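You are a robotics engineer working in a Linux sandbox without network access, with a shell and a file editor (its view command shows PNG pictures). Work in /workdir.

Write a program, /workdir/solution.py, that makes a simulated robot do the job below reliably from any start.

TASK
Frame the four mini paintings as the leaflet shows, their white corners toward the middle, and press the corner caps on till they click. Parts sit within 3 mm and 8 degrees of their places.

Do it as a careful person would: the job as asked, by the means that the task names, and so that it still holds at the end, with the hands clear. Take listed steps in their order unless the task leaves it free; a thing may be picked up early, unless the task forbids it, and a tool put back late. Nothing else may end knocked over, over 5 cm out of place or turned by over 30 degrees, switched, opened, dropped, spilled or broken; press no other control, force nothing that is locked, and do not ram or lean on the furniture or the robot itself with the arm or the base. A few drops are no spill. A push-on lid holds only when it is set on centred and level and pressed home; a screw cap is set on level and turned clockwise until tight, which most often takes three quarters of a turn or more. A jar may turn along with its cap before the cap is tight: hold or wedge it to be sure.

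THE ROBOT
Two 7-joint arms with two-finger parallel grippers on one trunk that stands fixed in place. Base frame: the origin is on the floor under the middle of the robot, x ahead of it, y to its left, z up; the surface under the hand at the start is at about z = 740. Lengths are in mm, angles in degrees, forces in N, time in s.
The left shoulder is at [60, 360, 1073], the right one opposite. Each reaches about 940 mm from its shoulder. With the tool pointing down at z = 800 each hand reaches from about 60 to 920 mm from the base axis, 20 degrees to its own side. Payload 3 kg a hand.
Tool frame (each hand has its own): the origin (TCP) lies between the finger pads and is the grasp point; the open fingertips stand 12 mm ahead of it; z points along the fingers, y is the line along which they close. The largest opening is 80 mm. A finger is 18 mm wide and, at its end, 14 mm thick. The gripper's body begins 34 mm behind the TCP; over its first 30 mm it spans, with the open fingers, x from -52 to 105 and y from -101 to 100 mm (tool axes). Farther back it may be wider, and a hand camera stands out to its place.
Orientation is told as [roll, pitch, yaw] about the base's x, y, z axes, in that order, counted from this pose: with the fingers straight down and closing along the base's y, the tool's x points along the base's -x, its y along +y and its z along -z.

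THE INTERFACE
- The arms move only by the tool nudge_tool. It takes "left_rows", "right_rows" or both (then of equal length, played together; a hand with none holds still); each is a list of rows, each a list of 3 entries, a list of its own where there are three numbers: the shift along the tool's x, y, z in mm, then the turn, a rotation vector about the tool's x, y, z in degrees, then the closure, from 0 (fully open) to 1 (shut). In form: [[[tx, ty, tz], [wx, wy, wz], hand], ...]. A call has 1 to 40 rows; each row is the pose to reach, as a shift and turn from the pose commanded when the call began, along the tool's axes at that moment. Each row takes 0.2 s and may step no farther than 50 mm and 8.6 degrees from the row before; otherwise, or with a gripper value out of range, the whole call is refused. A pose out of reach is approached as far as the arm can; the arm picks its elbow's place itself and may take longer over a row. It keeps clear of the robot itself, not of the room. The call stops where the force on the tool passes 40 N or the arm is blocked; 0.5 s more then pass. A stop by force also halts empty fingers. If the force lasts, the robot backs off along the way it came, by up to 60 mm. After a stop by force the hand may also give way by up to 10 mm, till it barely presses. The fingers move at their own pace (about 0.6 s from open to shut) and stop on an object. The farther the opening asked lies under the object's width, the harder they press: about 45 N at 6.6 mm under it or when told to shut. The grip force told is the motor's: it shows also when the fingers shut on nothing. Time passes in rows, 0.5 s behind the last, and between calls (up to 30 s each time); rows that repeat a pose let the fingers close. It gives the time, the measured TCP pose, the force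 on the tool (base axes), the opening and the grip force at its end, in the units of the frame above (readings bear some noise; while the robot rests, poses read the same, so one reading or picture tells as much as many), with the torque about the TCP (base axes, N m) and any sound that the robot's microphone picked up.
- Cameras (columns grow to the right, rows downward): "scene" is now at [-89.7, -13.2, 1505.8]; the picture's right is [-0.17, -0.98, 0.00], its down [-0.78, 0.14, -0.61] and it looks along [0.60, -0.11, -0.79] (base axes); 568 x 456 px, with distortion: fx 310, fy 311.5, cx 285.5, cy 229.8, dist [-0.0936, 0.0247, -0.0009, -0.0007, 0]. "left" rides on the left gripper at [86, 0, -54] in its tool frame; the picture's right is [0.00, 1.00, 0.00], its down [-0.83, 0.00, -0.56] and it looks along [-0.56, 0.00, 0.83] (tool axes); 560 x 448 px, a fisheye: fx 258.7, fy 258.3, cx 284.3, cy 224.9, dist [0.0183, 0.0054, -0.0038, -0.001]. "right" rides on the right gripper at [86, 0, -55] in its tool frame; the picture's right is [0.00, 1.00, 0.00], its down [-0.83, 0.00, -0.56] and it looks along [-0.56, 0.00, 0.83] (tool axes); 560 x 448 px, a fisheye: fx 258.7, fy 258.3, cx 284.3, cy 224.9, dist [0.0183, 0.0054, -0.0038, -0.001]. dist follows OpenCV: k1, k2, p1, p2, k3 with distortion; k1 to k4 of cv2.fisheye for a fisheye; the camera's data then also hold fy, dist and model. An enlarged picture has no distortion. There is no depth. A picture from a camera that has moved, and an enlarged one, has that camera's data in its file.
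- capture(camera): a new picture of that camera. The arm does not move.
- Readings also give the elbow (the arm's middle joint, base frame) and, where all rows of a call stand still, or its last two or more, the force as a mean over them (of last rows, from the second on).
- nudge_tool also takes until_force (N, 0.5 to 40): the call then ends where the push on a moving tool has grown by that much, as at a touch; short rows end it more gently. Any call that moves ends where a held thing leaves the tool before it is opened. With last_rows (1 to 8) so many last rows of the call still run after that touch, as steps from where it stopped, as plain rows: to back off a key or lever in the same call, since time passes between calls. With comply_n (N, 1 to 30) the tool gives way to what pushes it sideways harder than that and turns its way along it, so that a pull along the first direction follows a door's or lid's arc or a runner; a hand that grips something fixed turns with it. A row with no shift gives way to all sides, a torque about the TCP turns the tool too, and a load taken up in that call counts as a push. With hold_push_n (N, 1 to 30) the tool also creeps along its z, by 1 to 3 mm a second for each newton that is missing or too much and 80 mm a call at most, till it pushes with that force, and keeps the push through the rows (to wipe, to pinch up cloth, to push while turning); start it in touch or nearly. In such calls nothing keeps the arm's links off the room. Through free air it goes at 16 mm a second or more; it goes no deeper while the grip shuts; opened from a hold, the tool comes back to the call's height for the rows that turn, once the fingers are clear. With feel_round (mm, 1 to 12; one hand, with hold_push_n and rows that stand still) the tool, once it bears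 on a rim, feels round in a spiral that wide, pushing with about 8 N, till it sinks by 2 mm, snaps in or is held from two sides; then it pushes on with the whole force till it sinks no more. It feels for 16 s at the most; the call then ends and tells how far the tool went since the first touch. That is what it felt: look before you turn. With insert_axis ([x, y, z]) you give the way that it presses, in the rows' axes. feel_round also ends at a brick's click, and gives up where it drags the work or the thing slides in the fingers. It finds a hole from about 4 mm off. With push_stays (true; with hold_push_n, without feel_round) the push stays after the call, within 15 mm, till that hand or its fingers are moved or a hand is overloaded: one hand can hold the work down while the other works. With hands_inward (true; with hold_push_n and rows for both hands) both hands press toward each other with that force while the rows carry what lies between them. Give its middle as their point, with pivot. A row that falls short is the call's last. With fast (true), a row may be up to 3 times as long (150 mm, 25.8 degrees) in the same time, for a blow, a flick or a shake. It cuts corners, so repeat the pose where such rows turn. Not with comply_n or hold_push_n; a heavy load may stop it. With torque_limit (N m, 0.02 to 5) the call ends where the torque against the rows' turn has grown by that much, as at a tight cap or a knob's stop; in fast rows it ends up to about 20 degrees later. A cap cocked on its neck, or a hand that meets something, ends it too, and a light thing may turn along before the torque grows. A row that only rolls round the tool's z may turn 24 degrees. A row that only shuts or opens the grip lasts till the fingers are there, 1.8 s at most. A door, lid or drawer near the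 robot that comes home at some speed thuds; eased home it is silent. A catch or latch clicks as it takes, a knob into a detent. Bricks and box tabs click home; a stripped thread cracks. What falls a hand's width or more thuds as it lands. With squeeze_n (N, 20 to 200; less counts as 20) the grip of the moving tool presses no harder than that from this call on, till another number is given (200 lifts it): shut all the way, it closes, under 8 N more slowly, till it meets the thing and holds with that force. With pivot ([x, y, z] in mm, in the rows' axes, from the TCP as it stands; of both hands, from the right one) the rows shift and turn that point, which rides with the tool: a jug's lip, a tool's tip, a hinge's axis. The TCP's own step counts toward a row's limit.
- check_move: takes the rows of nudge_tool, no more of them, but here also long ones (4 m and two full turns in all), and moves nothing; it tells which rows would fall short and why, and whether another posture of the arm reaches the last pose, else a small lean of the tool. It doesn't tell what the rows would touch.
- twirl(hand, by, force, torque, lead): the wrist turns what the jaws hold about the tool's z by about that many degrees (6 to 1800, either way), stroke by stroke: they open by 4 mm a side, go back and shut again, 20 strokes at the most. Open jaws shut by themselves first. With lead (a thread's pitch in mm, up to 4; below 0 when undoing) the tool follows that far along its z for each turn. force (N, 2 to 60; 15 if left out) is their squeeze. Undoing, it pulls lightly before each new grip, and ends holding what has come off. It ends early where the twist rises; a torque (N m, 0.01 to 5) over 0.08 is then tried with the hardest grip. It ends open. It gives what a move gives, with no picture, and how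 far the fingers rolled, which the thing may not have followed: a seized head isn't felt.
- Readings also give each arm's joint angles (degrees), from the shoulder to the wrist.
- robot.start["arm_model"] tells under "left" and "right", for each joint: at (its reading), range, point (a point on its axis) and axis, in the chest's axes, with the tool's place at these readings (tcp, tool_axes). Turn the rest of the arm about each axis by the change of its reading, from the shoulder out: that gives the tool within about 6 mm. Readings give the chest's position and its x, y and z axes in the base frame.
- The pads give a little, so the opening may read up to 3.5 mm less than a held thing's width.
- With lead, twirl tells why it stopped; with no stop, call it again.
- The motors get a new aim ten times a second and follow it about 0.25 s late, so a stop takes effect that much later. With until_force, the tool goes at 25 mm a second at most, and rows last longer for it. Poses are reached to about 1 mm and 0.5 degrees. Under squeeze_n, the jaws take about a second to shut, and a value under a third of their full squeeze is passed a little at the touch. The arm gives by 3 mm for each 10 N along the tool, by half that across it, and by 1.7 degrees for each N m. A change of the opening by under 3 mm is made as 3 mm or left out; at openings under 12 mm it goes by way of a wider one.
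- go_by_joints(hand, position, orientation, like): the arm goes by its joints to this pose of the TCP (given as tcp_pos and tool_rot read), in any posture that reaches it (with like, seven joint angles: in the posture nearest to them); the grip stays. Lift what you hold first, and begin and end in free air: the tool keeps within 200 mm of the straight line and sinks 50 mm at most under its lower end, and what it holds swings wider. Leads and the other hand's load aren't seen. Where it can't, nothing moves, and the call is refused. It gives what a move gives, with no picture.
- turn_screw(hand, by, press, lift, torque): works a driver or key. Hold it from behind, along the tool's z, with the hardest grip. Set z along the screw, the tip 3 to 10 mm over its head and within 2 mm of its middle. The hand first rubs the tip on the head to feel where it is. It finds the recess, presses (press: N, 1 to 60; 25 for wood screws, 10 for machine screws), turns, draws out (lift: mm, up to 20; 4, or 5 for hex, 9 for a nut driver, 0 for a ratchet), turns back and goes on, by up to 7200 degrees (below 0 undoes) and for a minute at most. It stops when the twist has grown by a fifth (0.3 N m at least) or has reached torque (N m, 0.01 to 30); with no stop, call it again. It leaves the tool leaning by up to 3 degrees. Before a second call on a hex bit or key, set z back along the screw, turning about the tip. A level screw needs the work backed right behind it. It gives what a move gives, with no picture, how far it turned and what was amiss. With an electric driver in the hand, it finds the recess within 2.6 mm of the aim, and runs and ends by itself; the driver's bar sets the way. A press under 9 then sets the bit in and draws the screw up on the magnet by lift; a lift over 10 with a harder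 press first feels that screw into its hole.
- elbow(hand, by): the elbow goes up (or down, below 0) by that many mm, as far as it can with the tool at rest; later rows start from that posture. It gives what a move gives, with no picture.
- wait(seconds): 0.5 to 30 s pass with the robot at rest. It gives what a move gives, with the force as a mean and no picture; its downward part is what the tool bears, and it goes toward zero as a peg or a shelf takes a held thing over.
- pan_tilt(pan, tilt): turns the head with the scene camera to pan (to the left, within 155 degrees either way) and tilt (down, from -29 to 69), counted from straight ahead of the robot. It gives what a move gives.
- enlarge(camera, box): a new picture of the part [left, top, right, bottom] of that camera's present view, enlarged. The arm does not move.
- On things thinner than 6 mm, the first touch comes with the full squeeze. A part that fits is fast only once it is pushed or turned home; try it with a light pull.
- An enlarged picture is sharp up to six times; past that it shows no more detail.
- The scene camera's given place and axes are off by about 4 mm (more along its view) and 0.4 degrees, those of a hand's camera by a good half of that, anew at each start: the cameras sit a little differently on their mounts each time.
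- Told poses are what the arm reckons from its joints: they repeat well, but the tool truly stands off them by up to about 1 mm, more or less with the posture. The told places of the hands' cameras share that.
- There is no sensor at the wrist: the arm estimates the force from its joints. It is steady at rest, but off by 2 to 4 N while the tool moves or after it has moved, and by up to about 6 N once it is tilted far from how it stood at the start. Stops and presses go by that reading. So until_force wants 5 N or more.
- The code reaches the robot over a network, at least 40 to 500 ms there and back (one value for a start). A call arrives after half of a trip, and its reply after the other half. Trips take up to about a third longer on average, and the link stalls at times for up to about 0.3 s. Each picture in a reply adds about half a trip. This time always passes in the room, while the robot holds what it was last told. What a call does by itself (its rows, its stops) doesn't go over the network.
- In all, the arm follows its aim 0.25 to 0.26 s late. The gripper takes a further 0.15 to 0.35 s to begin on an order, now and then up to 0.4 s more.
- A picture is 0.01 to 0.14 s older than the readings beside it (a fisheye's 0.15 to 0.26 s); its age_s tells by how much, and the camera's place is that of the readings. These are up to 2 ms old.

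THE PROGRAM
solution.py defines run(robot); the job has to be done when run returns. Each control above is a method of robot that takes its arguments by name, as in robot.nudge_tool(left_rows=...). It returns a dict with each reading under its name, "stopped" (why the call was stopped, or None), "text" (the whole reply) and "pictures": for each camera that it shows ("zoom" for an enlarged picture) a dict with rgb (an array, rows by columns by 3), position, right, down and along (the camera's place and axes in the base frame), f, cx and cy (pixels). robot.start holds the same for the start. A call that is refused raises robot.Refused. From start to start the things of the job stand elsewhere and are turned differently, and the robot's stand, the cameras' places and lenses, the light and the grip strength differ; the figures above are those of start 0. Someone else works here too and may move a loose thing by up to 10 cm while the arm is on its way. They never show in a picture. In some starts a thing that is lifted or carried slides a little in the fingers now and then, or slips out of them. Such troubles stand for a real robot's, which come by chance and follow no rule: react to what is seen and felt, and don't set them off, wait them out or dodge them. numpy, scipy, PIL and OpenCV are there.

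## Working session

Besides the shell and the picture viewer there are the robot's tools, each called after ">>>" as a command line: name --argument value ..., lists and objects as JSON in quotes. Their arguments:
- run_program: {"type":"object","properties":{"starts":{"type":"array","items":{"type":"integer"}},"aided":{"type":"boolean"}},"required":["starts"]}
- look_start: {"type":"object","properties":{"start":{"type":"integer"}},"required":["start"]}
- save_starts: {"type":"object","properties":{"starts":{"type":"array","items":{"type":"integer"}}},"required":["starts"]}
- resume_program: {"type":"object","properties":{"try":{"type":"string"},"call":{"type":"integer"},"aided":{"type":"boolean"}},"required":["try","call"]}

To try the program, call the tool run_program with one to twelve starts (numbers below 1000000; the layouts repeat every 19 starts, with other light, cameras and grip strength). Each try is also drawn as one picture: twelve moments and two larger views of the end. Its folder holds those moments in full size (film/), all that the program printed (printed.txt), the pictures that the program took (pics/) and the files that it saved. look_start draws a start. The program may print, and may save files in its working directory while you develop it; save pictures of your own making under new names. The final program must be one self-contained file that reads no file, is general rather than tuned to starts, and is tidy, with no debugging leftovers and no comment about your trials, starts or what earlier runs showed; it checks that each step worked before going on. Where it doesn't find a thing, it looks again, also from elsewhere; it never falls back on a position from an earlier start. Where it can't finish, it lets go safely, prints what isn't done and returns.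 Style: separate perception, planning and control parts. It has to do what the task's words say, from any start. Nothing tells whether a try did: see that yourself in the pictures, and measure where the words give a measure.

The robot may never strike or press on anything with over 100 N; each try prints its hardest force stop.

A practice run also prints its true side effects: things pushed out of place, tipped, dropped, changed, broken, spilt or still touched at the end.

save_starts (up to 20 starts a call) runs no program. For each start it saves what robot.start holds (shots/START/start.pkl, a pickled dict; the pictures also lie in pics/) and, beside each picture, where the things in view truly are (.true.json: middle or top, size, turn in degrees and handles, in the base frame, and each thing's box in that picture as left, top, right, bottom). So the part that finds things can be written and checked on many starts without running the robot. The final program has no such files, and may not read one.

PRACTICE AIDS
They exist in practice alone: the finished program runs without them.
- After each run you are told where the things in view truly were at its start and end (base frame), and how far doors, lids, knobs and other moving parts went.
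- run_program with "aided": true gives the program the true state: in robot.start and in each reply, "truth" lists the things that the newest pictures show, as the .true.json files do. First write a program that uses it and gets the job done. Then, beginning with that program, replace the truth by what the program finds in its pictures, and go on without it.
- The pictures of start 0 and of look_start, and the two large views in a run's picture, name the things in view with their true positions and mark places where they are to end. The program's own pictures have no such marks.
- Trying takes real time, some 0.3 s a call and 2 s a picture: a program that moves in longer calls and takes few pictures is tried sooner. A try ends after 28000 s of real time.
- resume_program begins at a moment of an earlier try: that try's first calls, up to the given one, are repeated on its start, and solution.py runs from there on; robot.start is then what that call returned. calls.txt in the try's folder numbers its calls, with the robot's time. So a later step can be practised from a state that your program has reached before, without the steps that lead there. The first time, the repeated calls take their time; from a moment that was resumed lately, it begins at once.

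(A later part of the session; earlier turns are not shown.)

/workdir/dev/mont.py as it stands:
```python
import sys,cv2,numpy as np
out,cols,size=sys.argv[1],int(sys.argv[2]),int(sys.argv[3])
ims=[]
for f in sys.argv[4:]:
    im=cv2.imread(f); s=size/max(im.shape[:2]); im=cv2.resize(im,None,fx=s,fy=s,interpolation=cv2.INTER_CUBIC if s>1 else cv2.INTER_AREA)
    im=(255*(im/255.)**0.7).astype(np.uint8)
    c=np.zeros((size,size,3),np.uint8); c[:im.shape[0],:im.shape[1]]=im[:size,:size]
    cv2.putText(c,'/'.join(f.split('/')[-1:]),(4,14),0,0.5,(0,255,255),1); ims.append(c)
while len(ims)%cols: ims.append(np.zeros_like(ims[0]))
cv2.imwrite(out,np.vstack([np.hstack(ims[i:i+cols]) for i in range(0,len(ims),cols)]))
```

View /workdir/runs/008_start17/film.png

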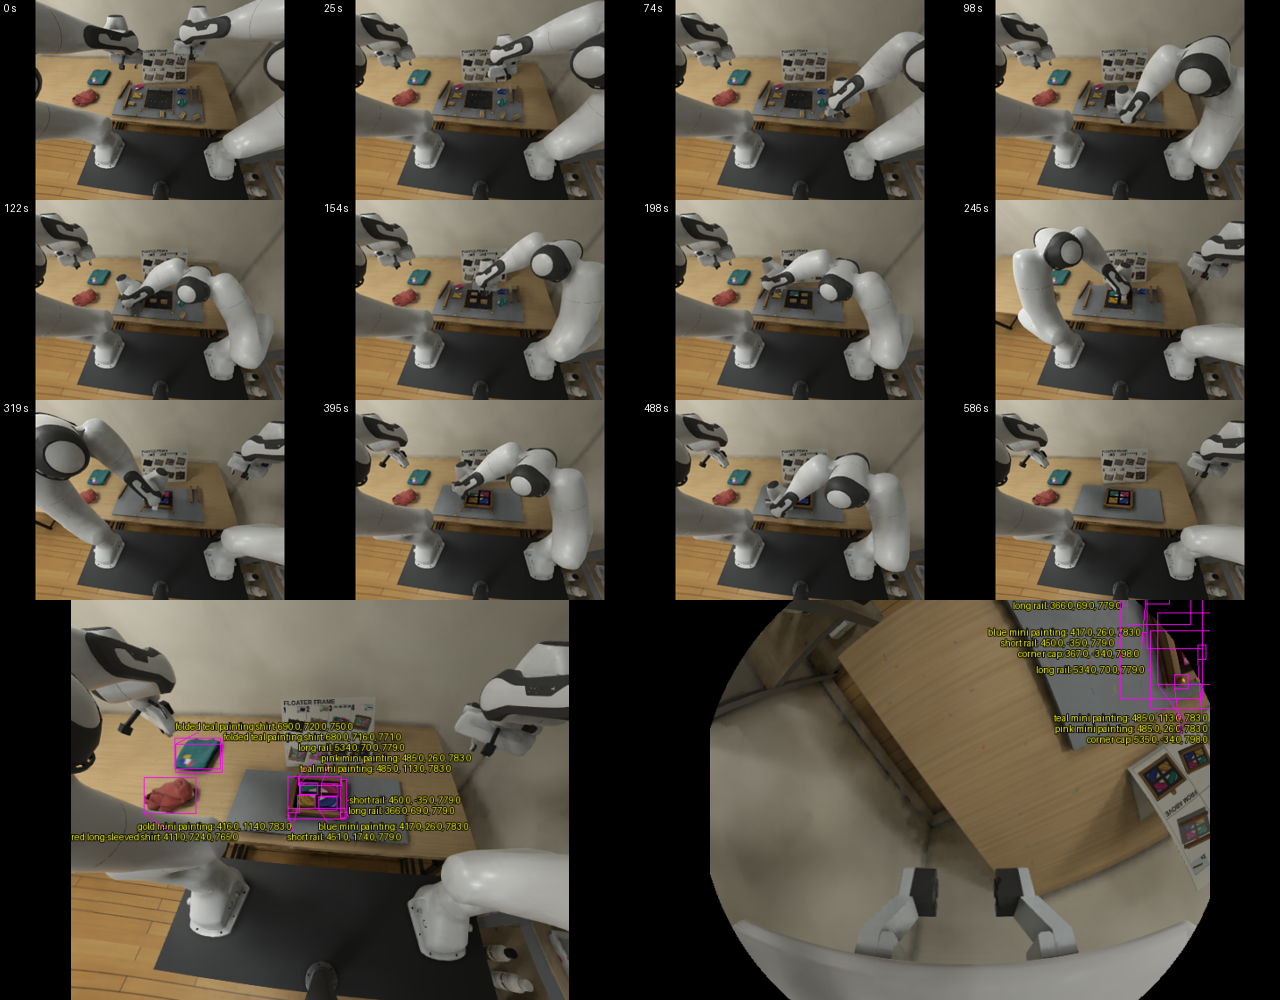

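```bash
cd /workdir/runs/008_start17; cat printed.txt | tail -5; grep -v "^ *[0-9.]* #[0-9]*       " log.txt | cut -c1-220 | head -150
```

```text
placed 16 setbacks 0 clock 586.0
   0.0 #0 SURVEY ()
  30.9 #36   found blue painting 0.76 [ 100.1 -190.5    8.2] y-90 t0 | true blue mini painting d[ 0.6  0.1 -1.6] y-90.0 t0
  30.9 #36   found gold painting 0.71 [ 15.2 190.    8.3] y-90 t0 | true gold mini painting d[-0.3  0.4 -1.5] y-90.0 t0
  30.9 #36   found pink painting 0.68 [118.5 200.9   8.3] y-53 t0 | true pink mini painting d[ 0.   0.6 -1.4] y-53.0 t0
  30.9 #36   found teal painting 0.64 [ -21.2 -191.1    8. ] y141 t0 | true teal mini painting d[ 0.2  0.2 -1.7] y141.0 t0
  30.9 #36   found long rail 0.64 [ 85.2 327.3  13. ] y170 t0 | true long rail d[-0.6  0.8 -0.8] y-10.0 t0
  30.9 #36   found long rail 0.58 [-14.9 270.1  13. ] y0 t0 | true long rail d[-0.6  0.4 -0.8] y0.0 t0
  30.9 #36   found short rail 0.56 [  79.3 -341.9   12.4] y178 t0 | true short rail d[ 0.1 -0.3 -1.3] y-2.0 t0
  30.9 #36   found short rail 0.51 [  68.5 -273.6   12.5] y177 t0 | true short rail d[ 0.2 -0.1 -1.3] y-3.0 t0
  30.9 #36   found spacer 0.75 [-143.2  -36.9   10.5] y6 t0 | true spacer block d[-0.1  0.1 -1.2] y5.0 t0
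  30.9 #36   found spacer 0.74 [-141.6 -192.1   10.2] y153 t0 | true spacer block d[-0.1 -0.1 -1.6] y-27.0 t0
  30.9 #36   found spacer 0.73 [-147.8 -301.2   10.1] y117 t0 | true spacer block d[-0.1 -0.2 -1.6] y-63.0 t0
  30.9 #36   found spacer 0.71 [-71.9 219.2  10.7] y84 t0 | true spacer block d[-0.5  0.4 -1.1] y-96.0 t0
  30.9 #36   found cap 0.50 [-169.9  166.     6.7] y0 t0 | true corner cap d[-1.3 -0.1 -2. ] y57.0 t0
  30.9 #36   found cap 0.48 [-124.2 -122.     6.8] y0 t0 | true corner cap d[ 0.1  0.  -2. ] y109.0 t0
  30.9 #36   found cap 0.46 [-125.1  132.6    6.8] y0 t0 | true corner cap d[-0.5 -0.4 -2. ] y-85.0 t0
  30.9 #36   found cap 0.42 [158.9  39.7 -11.2] y0 t0 | true corner cap d[ 3.8 -0.5 -2. ] y95.0 t0
  30.9 #36 board [450.   70.4 756.2] 0.14 mounts [array([-0. , -1.4,  0.4]), array([-1.1, -2.6, -3.2])]
  30.9 #36 FETCH spacer [-147.8 -301.2   10.1] y117 t0
  30.9 #36   first r c2.6 p20 r0 w52/72 g[ 0.  -8.   8.1] fit [-34. -44.  19.] y90 t0
  64.1 #39   anchor [-0.1  0.4 -0.1]
  64.1 #40   examine 0.92 [-145.4 -300.3   11.2] y116 t0 moved [2.4 0.8 1. ] d0040_ex.jpg | true spacer block d[ 1.4  1.4 -0.7] y-63.0 t0
  64.1 #40   first r c1.9 p20 r0 w52/72 g[ 0.  -3.   8.1] fit [-34. -44.  19.] y90 t0
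  66.0 #43   examine 0.89 [-145.4 -300.4   11.2] y116 t0 moved [-0.  -0.   0.1] d0043_ex.jpg | true spacer block d[ 1.4  1.4 -0.6] y-63.0 t0
  66.0 #43   first r c1.9 p20 r0 w52/72 g[ 0.  -3.   8.1] fit [-34. -44.  19.] y90 t0
  74.0 #48   next r c1.3 p20 r0 w52/80 g[ 0.  -2.7  7.7] fit [-34. -44.  19.] y90 t0
  77.0 #52   grip 0.92 slid [ 1.  -0.1  0.1] [-0.2 -0.5  0.2] | true spacer block d[ 1.2  0.5 -0.1] y-90.0 t0
  77.0 #52   sight board [0.8 0.1 2.3] target [0.5 0.2 2.2] sup 0.76 d0052_sight.jpg
  82.6 #56   sink True [ 0.2 -0.  -0.2]
  85.5 #59   seated 0.95 [ 0.5  0.  -0.7] [ 0.3 -0.3 -0.2] d0059_seat.jpg | true spacer block d[ 0.9  1.  -0.3] y-90.0 t0
  85.5 #59 PLACED spacer [-34. -44.  19.] y-90 t0
  85.5 #59 FETCH spacer [-143.2  -36.9   10.5] y5 t0
  85.5 #59   first r c1.2 p0 r0 w32/52 g[-0.  0.  8.] fit [-34.  44.  19.] y90 t0
  88.2 #62   anchor [-0.1 -0.2  0.4]
  88.2 #63   examine 0.92 [-142.3  -37.2    9. ] y5 t0 moved [ 0.9 -0.4 -1.5] d0063_ex.jpg | true spacer block d[ 1.1  1.1 -0.1] y5.0 t0
  88.2 #63   first r c0.5 p-0 r0 w32/52 g[-0.  0.  8.] fit [-34.  44.  19.] y90 t0
  90.0 #66   examine 0.89 [-142.2  -37.7    9. ] y5 t1 moved [ 0.1 -0.4 -0. ] d0066_ex.jpg | true spacer block d[ 1.2  0.7 -0.1] y5.0 t0
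  90.0 #66   first r c0.5 p-1 r0 w32/52 g[-0.  0.  8.] fit [-34.  44.  19.] y90 t0
  99.3 #72   next r c0.5 p-0 r0 w32/80 g[-0.5  0.   8.5] fit [-34.  44.  19.] y90 t0
 103.1 #76   grip 0.83 slid [ 0.4 -0.1 -1. ] [-0.1  0.2  0.2] | true spacer block d[0.5 1.9 0.2] y90.0 t1
 103.1 #76   sight board [-0.6  0.6 -1.5] target [-0.8  0.4 -1.5] sup 0.74 d0076_sight.jpg
 108.6 #80   sink True [0.1 0.5 1.3]
 111.5 #83   seated 0.94 [-0.3  0.8  1.2] [-0.4  0.2  0.1] d0083_seat.jpg | true spacer block d[-0.3  1.9  0.6] y90.0 t0
 111.5 #83 PLACED spacer [-34.  44.  19.] y-90 t0
 111.5 #83 FETCH spacer [-71.9 219.2  10.7] y84 t0
 111.5 #83   first r c1.0 p-0 r0 w32/52 g[-0.  0.  8.] fit [34. 44. 19.] y90 t0
 114.9 #86   anchor [-0.9  0.   0.6]
 114.9 #87   examine 0.91 [-72.2 220.   10.2] y84 t0 moved [-0.2  0.8 -0.5] d0087_ex.jpg | true spacer block d[-0.7  2.3  0.1] y-96.0 t0
 114.9 #87   first r c0.4 p0 r0 w32/52 g[-0.  0.  8.] fit [34. 44. 19.] y90 t0
 116.7 #90   examine 0.87 [-72.1 219.9  10.3] y84 t0 moved [ 0.  -0.1  0.1] d0090_ex.jpg | true spacer block d[-0.7  2.2  0.2] y-96.0 t0
 116.7 #90   first r c0.4 p-0 r0 w32/52 g[-0.  0.  8.] fit [34. 44. 19.] y90 t0
 125.8 #96   next r c0.3 p-0 r0 w32/80 g[-0.   0.   7.7] fit [34. 44. 19.] y90 t0
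 128.3 #100   grip 0.84 slid [ 0.1 -0.1 -0.5] [-0.2 -0.4  0.1] | true spacer block d[0.3 1.6 0.5] y-90.0 t0
 128.3 #100   sight board [ 0.6 -0.2 -0.1] target [ 0.7 -0.2 -0.2] sup 0.74 d0100_sight.jpg
 133.8 #104   sink True [-0.3  0.7  0.8]
 136.7 #107   seated 0.94 [-0.5  0.2  0.7] [-0.4  0.1 -0.2] d0107_seat.jpg | true spacer block d[-0.6  2.1  0.4] y-90.0 t0
 136.7 #107 PLACED spacer [34. 44. 19.] y-90 t0
 136.7 #107 FETCH spacer [-141.6 -192.1   10.2] y153 t0
 136.7 #107   first r c1.5 p10 r0 w52/72 g[ 0.  -1.4  8. ] fit [ 34. -44.  19.] y90 t0
 140.4 #110   anchor [ 1.6  0.3 -0.9]
 140.4 #111   examine 0.88 [-141.4 -192.4   10.7] y153 t0 moved [ 0.1 -0.2  0.5] d0111_ex.jpg | true spacer block d[ 0.2  1.5 -0.4] y-27.0 t0
 140.4 #111   first r c0.8 p10 r0 w52/72 g[ 0.  -1.4  8. ] fit [ 34. -44.  19.] y90 t0
 142.3 #114   examine 0.83 [-141.3 -192.3   10.5] y153 t0 moved [ 0.1  0.  -0.1] d0114_ex.jpg | true spacer block d[ 0.3  1.5 -0.5] y-27.0 t0
 142.3 #114   first r c0.8 p10 r0 w52/72 g[ 0.  -1.4  8. ] fit [ 34. -44.  19.] y90 t0
 151.4 #120   next r c0.6 p10 r0 w52/80 g[ 0.  -1.1  8.1] fit [ 34. -44.  19.] y90 t0
 154.4 #124   grip 0.89 slid [-0.  -0.1 -0.4] [-0.2 -0.8  0. ] | true spacer block d[ 0.9  0.6 -0.2] y-90.0 t0
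 154.4 #124   sight board [ 0.1 -0.   0.9] target [-0.3 -0.2  0.8] sup 0.76 d0124_sight.jpg
 166.2 #129   sink True [-0.  -1.3  0.3]
 169.1 #132   seated 0.95 [ 0.  -1.1 -0. ] [ 0.3 -0.5  0.3] d0132_seat.jpg | true spacer block d[ 0.9  0.9 -0.3] y-90.0 t0
 169.1 #132 PLACED spacer [ 34. -44.  19.] y-90 t0
 169.1 #132 FETCH teal painting [ -21.2 -191.1    8. ] y140 t0
 169.1 #132   first r c1.6 p-0 r0 w50/70 g[0. 0. 6.] fit [34. 44. 25.] y-90 t0
 172.3 #135   anchor [-0.1 -0.8 -0.1]
 172.3 #136   examine 0.83 [ -20.9 -191.     8.2] y141 t0 moved [0.3 0.1 0.2] d0136_ex.jpg | true teal mini painting d[ 0.8  0.6 -0. ] y141.0 t0
 172.3 #136   first r c0.8 p-0 r0 w50/70 g[0. 0. 6.] fit [34. 44. 25.] y-90 t0
 174.1 #139   examine 0.80 [ -20.3 -191.9    6.8] y141 t1 moved [ 0.6 -0.9 -1.3] d0139_ex.jpg | true teal mini painting d[ 1.3 -0.3 -1.4] y141.0 t0
 174.1 #139   first r c0.9 p-1 r0 w50/70 g[0. 0. 9.] fit [34. 44. 25.] y-90 t0
 181.1 #143   next r c0.7 p-1 r0 w50/80 g[-0.6  0.   8.8] fit [34. 44. 25.] y-90 t0
 186.7 #147   grip 0.73 slid [ 0.3 -0.1 -1.1] [0.2 0.2 0.3] | true teal mini painting d[ 0.2  2.2 -0.5] y-90.0 t1
 186.7 #147   sight board [-1.9  1.6 -0.4] target [-2.1  1.7 -0.2] sup 0.74 d0147_sight.jpg
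 190.1 #149   sink True [-0.3  0.3  0.4]
 193.2 #152   seated 0.88 [-0.5  0.8 -0.5] [1.2 0.6 0.6] d0152_seat.jpg | true teal mini painting d[-0.3  2.9 -1. ] y-89.0 t0
 193.2 #152 PLACED teal painting [34. 44. 25.] y-90 t0
 193.2 #152 FETCH gold painting [ 15.2 190.    8.3] y-90 t0
 193.2 #152   first r c1.2 p0 r0 w70/80 g[ 0. -0.  6.] fit [-34.  44.  25.] y-90 t0
 197.8 #155   anchor [ 0.2 -1.3 -0.4]
 197.8 #156   examine 0.78 [ 15.  190.5   9.3] y-90 t0 moved [-0.2  0.5  1. ] d0156_ex.jpg | true gold mini painting d[0.3 1.2 0.3] y-90.0 t0
 197.8 #156   first r c0.2 p-0 r0 w70/80 g[ 0. -0.  6.] fit [-34.  44.  25.] y-90 t0
 199.6 #159   examine 0.74 [ 15.5 190.2   8.6] y-90 t1 moved [ 0.6 -0.4 -0.6] d0159_ex.jpg | true gold mini painting d[ 0.9  0.9 -0.3] y-90.0 t0
 199.6 #159   first r c0.2 p-1 r0 w70/80 g[ 0. -0.  6.] fit [-34.  44.  25.] y-90 t0
 208.7 #165   next r c0.2 p-1 r0 w70/80 g[0.  0.2 5.8] fit [-34.  44.  25.] y-90 t0
 211.1 #169   grip 0.71 slid [ 0.2 -0.1 -0.9] [-0.2  0.2 -0.2] | true gold mini painting d[ 0.8  0.2 -0.1] y-90.0 t1
 211.1 #169   sight board [ 0.6 -0.2  0.1] target [ 0.5 -0.5  0.7] sup 0.70 d0169_sight.jpg
 216.7 #173   sink True [0.1 0.5 0.6]
 219.8 #176   seated 0.91 [1.1 0.3 0.6] [-0.   1.9 -0.1] d0176_seat.jpg | true gold mini painting d[1.4 0.7 0.3] y-90.0 t0
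 219.8 #176 PLACED gold painting [-34.  44.  25.] y-90 t0
 219.8 #176 FETCH pink painting [118.5 200.9   8.3] y-53 t0
 219.8 #176   first l c1.7 p0 r0 w50/70 g[-0.  0.  6.] fit [ 34. -44.  25.] y-90 t0
 229.0 #181   anchor [-0.7 -1.3 -1.8]
 229.0 #182   examine 0.85 [118.6 201.5   8.8] y-53 t0 moved [0.  0.6 0.4] d0182_ex.jpg | true pink mini painting d[ 0.4 -0.4 -1.9] y-53.0 t0
 229.0 #182   first l c0.3 p-0 r0 w50/70 g[-0.  0.  6.] fit [ 34. -44.  25.] y-90 t0
 230.8 #185   examine 0.75 [118.2 201.7   9.6] y-53 t0 moved [-0.3  0.2  0.9] d0185_ex.jpg | true pink mini painting d[ 0.  -0.2 -1. ] y-53.0 t0
 230.8 #185   first l c0.3 p-0 r0 w50/70 g[-0.  0.  6.] fit [ 34. -44.  25.] y-90 t0
 239.7 #191   next l c0.3 p-0 r0 w50/80 g[0.3 0.  6. ] fit [ 34. -44.  25.] y-90 t0
 242.3 #195   grip 0.80 slid [-0.8 -0.1 -0.8] [-0.1 -0.  -0. ] | true pink mini painting d[-0.8 -0.7 -0.9] y-90.0 t0
 242.3 #195   sight board [0.2 0.4 1.1] target [0.1 0.5 1.2] sup 0.74 d0195_sight.jpg
 246.8 #198   sink True [-0.1 -0.7  1. ]
 249.9 #201   seated 0.86 [ 0.1 -0.3  0.7] [-0.1  0.   0.3] d0201_seat.jpg | true pink mini painting d[-0.4 -0.6 -0.8] y-90.0 t0
 249.9 #201 PLACED pink painting [ 34. -44.  25.] y-90 t0
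 249.9 #201 FETCH blue painting [ 100.1 -190.5    8.2] y-90 t0
 249.9 #201   first l c1.3 p-0 r0 w50/70 g[-0.  0.  6.] fit [-34. -44.  25.] y-90 t0
 253.2 #204   anchor [-0.3  0.7  0.2]
 253.2 #205   examine 0.86 [ 100.4 -191.     7.5] y-90 t1 moved [ 0.3 -0.5 -0.7] d0205_ex.jpg | true blue mini painting d[-0.6 -0.9 -1.9] y-90.0 t0
 253.2 #205   first l c0.7 p-1 r0 w50/70 g[-0.  0.  9.] fit [-34. -44.  25.] y-90 t0
 255.0 #208   examine 0.79 [ 100.5 -190.9    7.8] y-90 t1 moved [0.1 0.1 0.3] d0208_ex.jpg | true blue mini painting d[-0.6 -0.8 -1.6] y-90.0 t0
 255.0 #208   first l c0.6 p-1 r0 w50/70 g[-0.  0.  6.] fit [-34. -44.  25.] y-90 t0
 261.7 #212   next l c0.6 p-1 r0 w50/80 g[0. 0. 6.] fit [-34. -44.  25.] y-90 t0
 264.5 #216   grip 0.82 slid [ 0.1 -0.2 -0.8] [0.  0.  0.1] | true blue mini painting d[-0.4 -0.5 -1.3] y-90.0 t1
 264.5 #216   sight board [ 0.8 -1.2  0.2] target [ 1.2 -1.7  0.4] sup 0.76 d0216_sight.jpg
 287.4 #221   sink True [-0.4  1.1  0.1]
 290.9 #224   seated 0.89 [0.7 0.7 0.3] [ 1.  -0.4  0. ] d0224_seat.jpg | true blue mini painting d[ 0.2 -0.5 -0.6] y-90.0 t0
 290.9 #224 PLACED blue painting [-34. -44.  25.] y-90 t0
 290.9 #224 FETCH long rail [-14.9 270.1  13. ] y-0 t0
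 290.9 #224   first l c2.1 p10 r0 w18/38 g[-15.8   0.   10. ] fit [-84.   0.  21.] y-90 t0
 295.4 #227   anchor [-0.1  0.3 -0.7]
 295.4 #228   examine 0.86 [-15.1 270.5  12.8] y0 t0 moved [-0.2  0.4 -0.1] d0228_ex.jpg | true long rail d[ 0.  -0.1 -1. ] y0.0 t0
 295.4 #228   first l c1.3 p10 r0 w18/38 g[-15.8   0.   10. ] fit [-84.  -0.  21.] y-90 t0
 297.2 #231   examine 0.87 [-15.3 270.5  12.9] y0 t0 moved [-0.2  0.   0.1] d0231_ex.jpg | true long rail d[-0.2 -0.1 -0.9] y0.0 t0
 297.2 #231   first l c1.3 p10 r0 w18/38 g[-15.8   0.   10. ] fit [-84.  -0.  21.] y-90 t0
 305.6 #237   next l c1.2 p10 r0 w18/80 g[-15.6   0.   10.4] fit [-84.  -0.  21.] y-90 t0
 309.4 #241   grip 0.85 slid [-0.4 -0.1 -0.1] [-0.1  0.5 -0.1] | true long rail d[-0.3 -0.3 -1.1] y-90.0 t0
 309.4 #241   sight board [0.2 0.4 0.9] target [-0.2  0.3  0.7] sup 0.76 d0241_sight.jpg
 315.9 #245   sink True [-0.2 -0.   0.3]
 319.2 #249   seated 0.83 [0.5 0.3 0.2] [-0.2  0.4 -0.4] d0249_seat.jpg | true long rail d[-0.7  0.  -1. ] y-90.0 t0
 319.2 #249 PLACED long rail [-84.   0.  21.] y-90 t0
 319.2 #249 FETCH long rail [ 85.2 327.3  13. ] y170 t0
 319.2 #249   first l c1.9 p-0 r0 w18/38 g[17.2  0.  10. ] fit [84.  0. 21.] y90 t0
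 324.1 #252   anchor [-0.4 -0.1 -1.2]
 324.1 #253   examine 0.89 [ 85.  327.3  13.3] y170 t0 moved [-0.2  0.   0.3] d0253_ex.jpg | true long rail d[-0.2  0.1 -0.9] y-10.0 t0
 324.1 #253   first l c1.2 p-0 r0 w18/38 g[17.2  0.  10. ] fit [84.  0. 21.] y90 t0
 325.9 #256   examine 0.82 [ 85.  327.2  13.1] y170 t0 moved [-0.1 -0.1 -0.2] d0256_ex.jpg | true long rail d[-0.2  0.  -1.1] y-10.0 t0
 325.9 #256   first l c1.2 p-0 r0 w18/38 g[17.2  0.  10. ] fit [84.  0. 21.] y90 t0
 332.6 #260   next l c1.1 p-0 r0 w18/80 g[17.7  0.   9.9] fit [84.  0. 21.] y90 t0
 336.4 #264   grip 0.84 slid [-0.2 -0.2 -0.1] [-0.1  0.9 -0. ] | true long rail d[-0.2 -0.3 -1.3] y-90.0 t1
 336.4 #264   sight board [-0.9 -0.5  1.8] target [-0.4 -0.3  1.5] sup 0.80 d0264_sight.jpg
 342.7 #268   sink True [ 0.4 -0.4 -0.5]
 346.3 #272   seated 0.83 [ 0.8  0.  -0.1] [ 0.  -0.7  0.1] d0272_seat.jpg | true long rail d[ 0.2 -0.5 -0.8] y-90.0 t0
 346.3 #272 PLACED long rail [84.  0. 21.] y-90 t0
 346.3 #272 FETCH short rail [  68.5 -273.6   12.5] y177 t0
 346.3 #272   first r c2.1 p-0 r0 w18/38 g[ 0.  0. 10.] fit [  -0. -104.   21.] y-180 t0
```

```bash
cd /workdir/runs/008_start17; grep -v "^ *[0-9.]* #[0-9]*       " log.txt | cut -c1-200 | sed -n '150,240p' | grep -v "first\|next\|anchor"; grep -n "heard" log.txt | cut -c1-260; grep "feel_round" log.txt | cut -c1-420
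```

```text
 355.0 #278   examine 0.87 [  69.1 -271.    11.5] y177 t0 moved [ 0.6  2.7 -0.9] d0278_ex.jpg | true short rail d[1.1 1.2 0.6] y-3.0 t0
 356.9 #281   examine 0.82 [  68.9 -271.2   11.5] y177 t0 moved [-0.2 -0.2 -0. ] d0281_ex.jpg | true short rail d[0.9 1.  0.6] y-3.0 t0
 367.9 #291   grip 0.85 slid [ 0.  -0.1  0.6] [-0.1  0.   0.3] | true short rail d[ 0.   0.6 -0. ] y0.0 t1
 367.9 #291   sight board [-0.   0.2 -1.2] target [-0.3 -0.  -1.2] sup 0.52 d0291_sight.jpg
 373.8 #295   sink True [0.3 0.6 0.3]
 376.9 #299   seated 0.88 [0.7 0.5 0.2] [-0.4 -0.1 -0.2] d0299_seat.jpg | true short rail d[1.2 0.5 0.1] y0.0 t0
 376.9 #299 PLACED short rail [   0. -104.   21.] y-0 t0
 376.9 #299 FETCH short rail [  79.3 -341.9   12.4] y178 t0
 380.5 #303   examine 0.87 [  80.  -338.8   12.1] y178 t0 moved [ 0.7  3.1 -0.3] d0303_ex.jpg | true short rail d[1.3 1.3 0.5] y-2.0 t0
 382.4 #306   examine 0.87 [  79.8 -338.9   11.9] y178 t0 moved [-0.3 -0.2 -0.3] d0306_ex.jpg | true short rail d[1.1 1.1 0.2] y-2.0 t0
 394.5 #316   grip 0.84 slid [ 0.  -0.2  0.3] [-0.1  0.2  0. ] | true short rail d[-0.3  0.5  0.2] y0.0 t1
 394.5 #316   sight board [-1.4  0.6  1.3] target [-1.6  0.9  1.2] sup 0.64 d0316_sight.jpg
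 407.6 #321   sink False [0.  0.7 4.6]
 410.4 #326   grip 0.81 slid [ 0.4 -0.  -0.6] [-0.   5.2  0.2] | true short rail d[-0.2  1.   0.1] y0.0 t6
 410.4 #326   sight board [-0.3 -0.1 -0. ] target [-0.1  0.2 -0.2] sup 0.66 d0326_sight.jpg
 424.6 #332   sink False [-0.1  0.1  4.2]
 427.4 #337   grip 0.79 slid [ 0.3 -0.  -0.8] [-0.   3.8  0. ] | true short rail d[0.5 0.  0.4] y0.0 t4
 427.4 #337   sight board [ 0.3  0.7 -0.1] target [ 0.3  1.  -0.3] sup 0.72 d0337_sight.jpg
 439.9 #343   sink False [-1.1 -1.   5.2]
 441.6 #344 SETDOWN
 448.4 #349 FETCH short rail [ 16.9 160.1  12. ] y180 t0
 450.4 #353   examine 0.85 [ 18.3 159.8  12.1] y180 t0 moved [ 1.4 -0.3  0.1] d0353_ex.jpg | true short rail d[0.1 1.  0.7] y0.0 t0
 452.2 #356   examine 0.84 [ 18.5 159.7  11.5] y180 t0 moved [ 0.2 -0.1 -0.5] d0356_ex.jpg | true short rail d[0.3 0.9 0.2] y0.0 t0
 462.0 #366   grip 0.79 slid [ 0.1 -0.2 -0.2] [-0.1  0.1  0.1] | true short rail d[0.5 0.2 0.7] y0.0 t1
 462.0 #366   sight board [0.5 0.1 0.7] target [0.7 0.4 0.5] sup 0.73 d0366_sight.jpg
 472.2 #371   sink True [ 0.2 -1.6 -1.4]
 475.4 #375   seated 0.72 [ 0.1 -1.2 -0.8] [ 0.8 -0.6  0.3] d0375_seat.jpg | true short rail d[0.4 1.3 0.3] y0.0 t0
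 475.4 #375 PLACED short rail [  0. 104.  21.] y-0 t0
 475.4 #375 FETCH cap [-125.1  132.6    6.8] y-0 t0
 478.9 #379   examine 0.86 [-124.5  133.1    6. ] y-0 t0 moved [ 0.6  0.5 -0.7] d0379_ex.jpg | true corner cap d[ 0.5  0.8 -0. ] y-85.0 t0
 481.3 #382   examine 0.80 [-124.1  133.     5.4] y-0 t0 moved [ 0.4 -0.1 -0.7] d0382_ex.jpg | true corner cap d[ 0.9  0.7 -0.7] y-85.0 t0
 492.3 #392   grip 0.54 slid [ 0.3 -0.  -0.6] [-0.  -0.2 -0. ] | true corner cap d[1.6 0.4 0.4] y-86.0 t0
 492.3 #392   post 0.76 [ 0.1 -0.1 -0. ]
 492.3 #392   sight board [ 0.5  0.1 -0.2] target [ 0.7 -0.1 -0.4] sup 0.74 d0392_sight.jpg
 497.7 #396   sink True [0.3 0.2 0.8]
 502.2 #400   seated 0.82 [0.  0.6 0.3] [ 0.2 -0.1 -0. ] d0400_seat.jpg | true corner cap d[0.6 1.  0.6] y-85.0 t0
 502.2 #400 PLACED cap [-84.  104.   39.8] y-0 t0
 502.2 #400 FETCH cap [-169.9  166.     6.7] y-0 t0
 505.6 #404   examine 0.84 [-168.3  165.9    6. ] y-0 t0 moved [ 1.6 -0.1 -0.7] d0404_ex.jpg | true corner cap d[0.2 1.3 0. ] y57.0 t0
 508.0 #407   examine 0.70 [-168.2  165.8    5.9] y-0 t0 moved [ 0.1 -0.1 -0.1] d0407_ex.jpg | true corner cap d[ 0.2  1.2 -0.1] y57.0 t0
 520.1 #417   grip 0.74 slid [-0.3 -0.  -0.6] [-0.  -0.3  0. ] | true corner cap d[0.9 0.1 0.7] y42.0 t0
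 520.1 #417   post 0.81 [ 0.4  0.1 -0. ]
 520.1 #417   sight board [ 1.5  0.5 -0.5] target [ 1.9  0.6 -0.5] sup 0.66 d0417_sight.jpg
 525.4 #421   sink True [0.1 0.4 1.6]
 529.9 #425   seated 0.88 [-0.2  1.   0.1] [ 0.1 -0.4 -0. ] d0425_seat.jpg | true corner cap d[0.8 1.4 0.3] y42.0 t0
 529.9 #425 PLACED cap [ 84.  104.   39.8] y-0 t0
 529.9 #425 FETCH cap [-124.2 -122.     6.8] y-0 t0
 534.3 #429   examine 0.88 [-123.7 -122.     7.1] y-0 t0 moved [0.5 0.  0.3] d0429_ex.jpg | true corner cap d[ 1.1  1.  -0.4] y109.0 t0
 536.6 #432   examine 0.87 [-123.7 -122.     7.1] y-0 t0 moved [-0.  -0.1  0. ] d0432_ex.jpg | true corner cap d[ 1.1  1.  -0.3] y109.0 t0
 547.5 #442   grip 0.49 slid [-0.2 -0.  -0.4] [-0.   0.1  0. ] | true corner cap d[1.6 0.5 0.1] y109.0 t0
 547.5 #442   post 0.79 [ 0.1 -0.1 -0. ]
 547.5 #442   sight board [ 0.1 -0.1  1. ] target [ 0.  -0.2  1. ] sup 0.74 d0442_sight.jpg
 553.1 #446   sink True [ 0.4  0.  -0.3]
 556.0 #449   seated 0.80 [-0.1  0.3 -0. ] [ 0.1 -0.  -0. ] d0449_seat.jpg | true corner cap d[0.8 0.8 0.3] y109.0 t0
 556.0 #449 PLACED cap [ -84.  -104.    39.8] y-0 t0
 556.0 #449 FETCH cap [158.9  39.7 -11.2] y-0 t0
441: 499.3 #397       r n 4 to [367.2 174.6 795.1] err [ 0.4 -0.3 12.1] 0.0 F [-0.9, -1.8, 2.2] gap 14.1 q [ 58  34   2 112  -2  34  62] {'until_force': 20} stopped in row 4 (right hand): the force on the tool changed by as much as was asked; the commanded pos
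471: 527.0 #422       r n 4 to [535.1 174.8 792.8] err [ 0.2  0.  11.2] 0.1 F [-1.9, -2.1, 0.5] gap 14.2 q [47 49  2 85 -1 46 49] {'until_force': 20} stopped in row 4 (right hand): the force on the tool changed by as much as was asked; the commanded pose now l
499: 553.1 #446       r n 4 to [366.6 -33.4 801.6] err [0.4 0.  3.7] 0.2 F [1.4, 0.7, -0.8] gap 13.8 q [ 44  16   2 147  -2  17  48] {'until_force': 7} stopped in row 4 (right hand): the force on the tool changed by as much as was asked; the commanded pose now
527: 578.8 #469       r n 3 to [540.2 -32.9 812.7] err [-0.8  0.  -7. ] 0.4 F [-1.0, 2.3, 2.4] gap 14.2 q [ 33  30   1 120  -1  30  35] {'hold_push_n': 10, 'feel_round': 3, 'insert_axis': [-0.00523596383141958, -0.0, 0.9999862922474269]} stopped in row 3 (righ
 166.2 #129       r n 3 to [485.9  27.1 795.3] err [  0.1  -1.3 -10.5] 0.7 F [-1.3, 2.0, -0.7] gap 51.4 q [ 29  35  12 115   0  39  39] {'hold_push_n': 10, 'feel_round': 3, 'insert_axis': [-0.18223552549214747, 0.008580408854807233, 0.983217468229936]} stopped in row 3 (right hand): it sank and bears again, or is held from two sides; the commanded pose is now the measured one ["right joints allow a turn about the too
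 287.4 #221       l n 3 to [416.9  23.8 797.7] err [ -0.6   1.9 -10.4] 0.4 F [-2.0, -3.0, 7.4] gap 49.4 q [ 24  24  16 138 -19  19 -33] {'hold_push_n': 10, 'feel_round': 3, 'insert_axis': [0.0017453283658983086, 0.0034906460986589448, 0.9999923845803574]}  ["left joints allow a turn about the tool's z of: [210.0, -210.0]", 'the left tool went since the first touch: [-0.5, 2.0, -0.1]']
 406.4 #320       r n 3 to [451.5 174.3 802.2] err [-1.5  0.4 -7. ] 1.8 F [-2.9, 0.0, 3.7] gap 17.6 q [ 54  42   1 101  -3  36  56] {'hold_push_n': 10, 'feel_round': 3, 'insert_axis': [-0.0, -0.003490651415223732, 0.9999939076577904]} stopped in row 3 (right hand): it sank and bears again, or is held from two sides; the commanded pose is now the measured one ["right joints allow a turn about the tool's z of: [90.0, -
 423.4 #331       r n 3 to [450.6 174.5 801.3] err [-1.4 -0.3 -6.8] 0.5 F [-0.1, 1.6, 2.2] gap 17.6 q [ 56  41  -2 103  -6  33  60] {'hold_push_n': 10, 'feel_round': 3, 'insert_axis': [0.09063258019778016, 0.0017381452900600317, 0.9958828817976758]} stopped in row 3 (right hand): it sank and bears again, or is held from two sides; the commanded pose is now the measured one ["right joints allow a turn about the tool's
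 438.7 #342       r n 3 to [449.3 175.8 796.3] err [-0.6 -1.9 -2.1] 0.7 F [0.4, 3.3, 0.0] gap 17.6 q [ 59  40  -4 105  -9  29  63] {'hold_push_n': 10, 'feel_round': 3, 'insert_axis': [0.16332596224162227, -0.0, 0.9865721616069696]} stopped in row 3 (right hand): it sank and bears again, or is held from two sides; the commanded pose is now the measured one ["right joints allow a turn about the tool's z of: [90.0, -300
 472.2 #371       r n 3 to [449.2 176.  801.7] err [ -0.1  -1.9 -13.5] 3.4 F [0.0, -2.7, 1.8] gap 17.6 q [ 62  41  -8 106 -13  26  68] {'hold_push_n': 10, 'feel_round': 3, 'insert_axis': [0.1684893795650026, -1.0842021724855044e-19, 0.9857034690888535]} stopped in row 3 (right hand): it sank and bears again, or is held from two sides; the commanded pose is now the measured one ["right joints allow a turn about the to
 578.8 #469       r n 3 to [540.2 -32.9 812.7] err [-0.8  0.  -7. ] 0.4 F [-1.0, 2.3, 2.4] gap 14.2 q [ 33  30   1 120  -1  30  35] {'hold_push_n': 10, 'feel_round': 3, 'insert_axis': [-0.00523596383141958, -0.0, 0.9999862922474269]} stopped in row 3 (right hand): it sank and bears again, or is held from two sides; the commanded pose is now the measured one ["right joints allow a turn about the tool's z of: [120.0, -
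```

```bash
cd /workdir/runs/008_start17; ls d*sight.jpg d*seat.jpg | sort | tail -16 > /tmp/l; python3 ../../dev/mont.py ../../v/a.jpg 4 320 $(cat /tmp/l)
```

```text
(no output)
```

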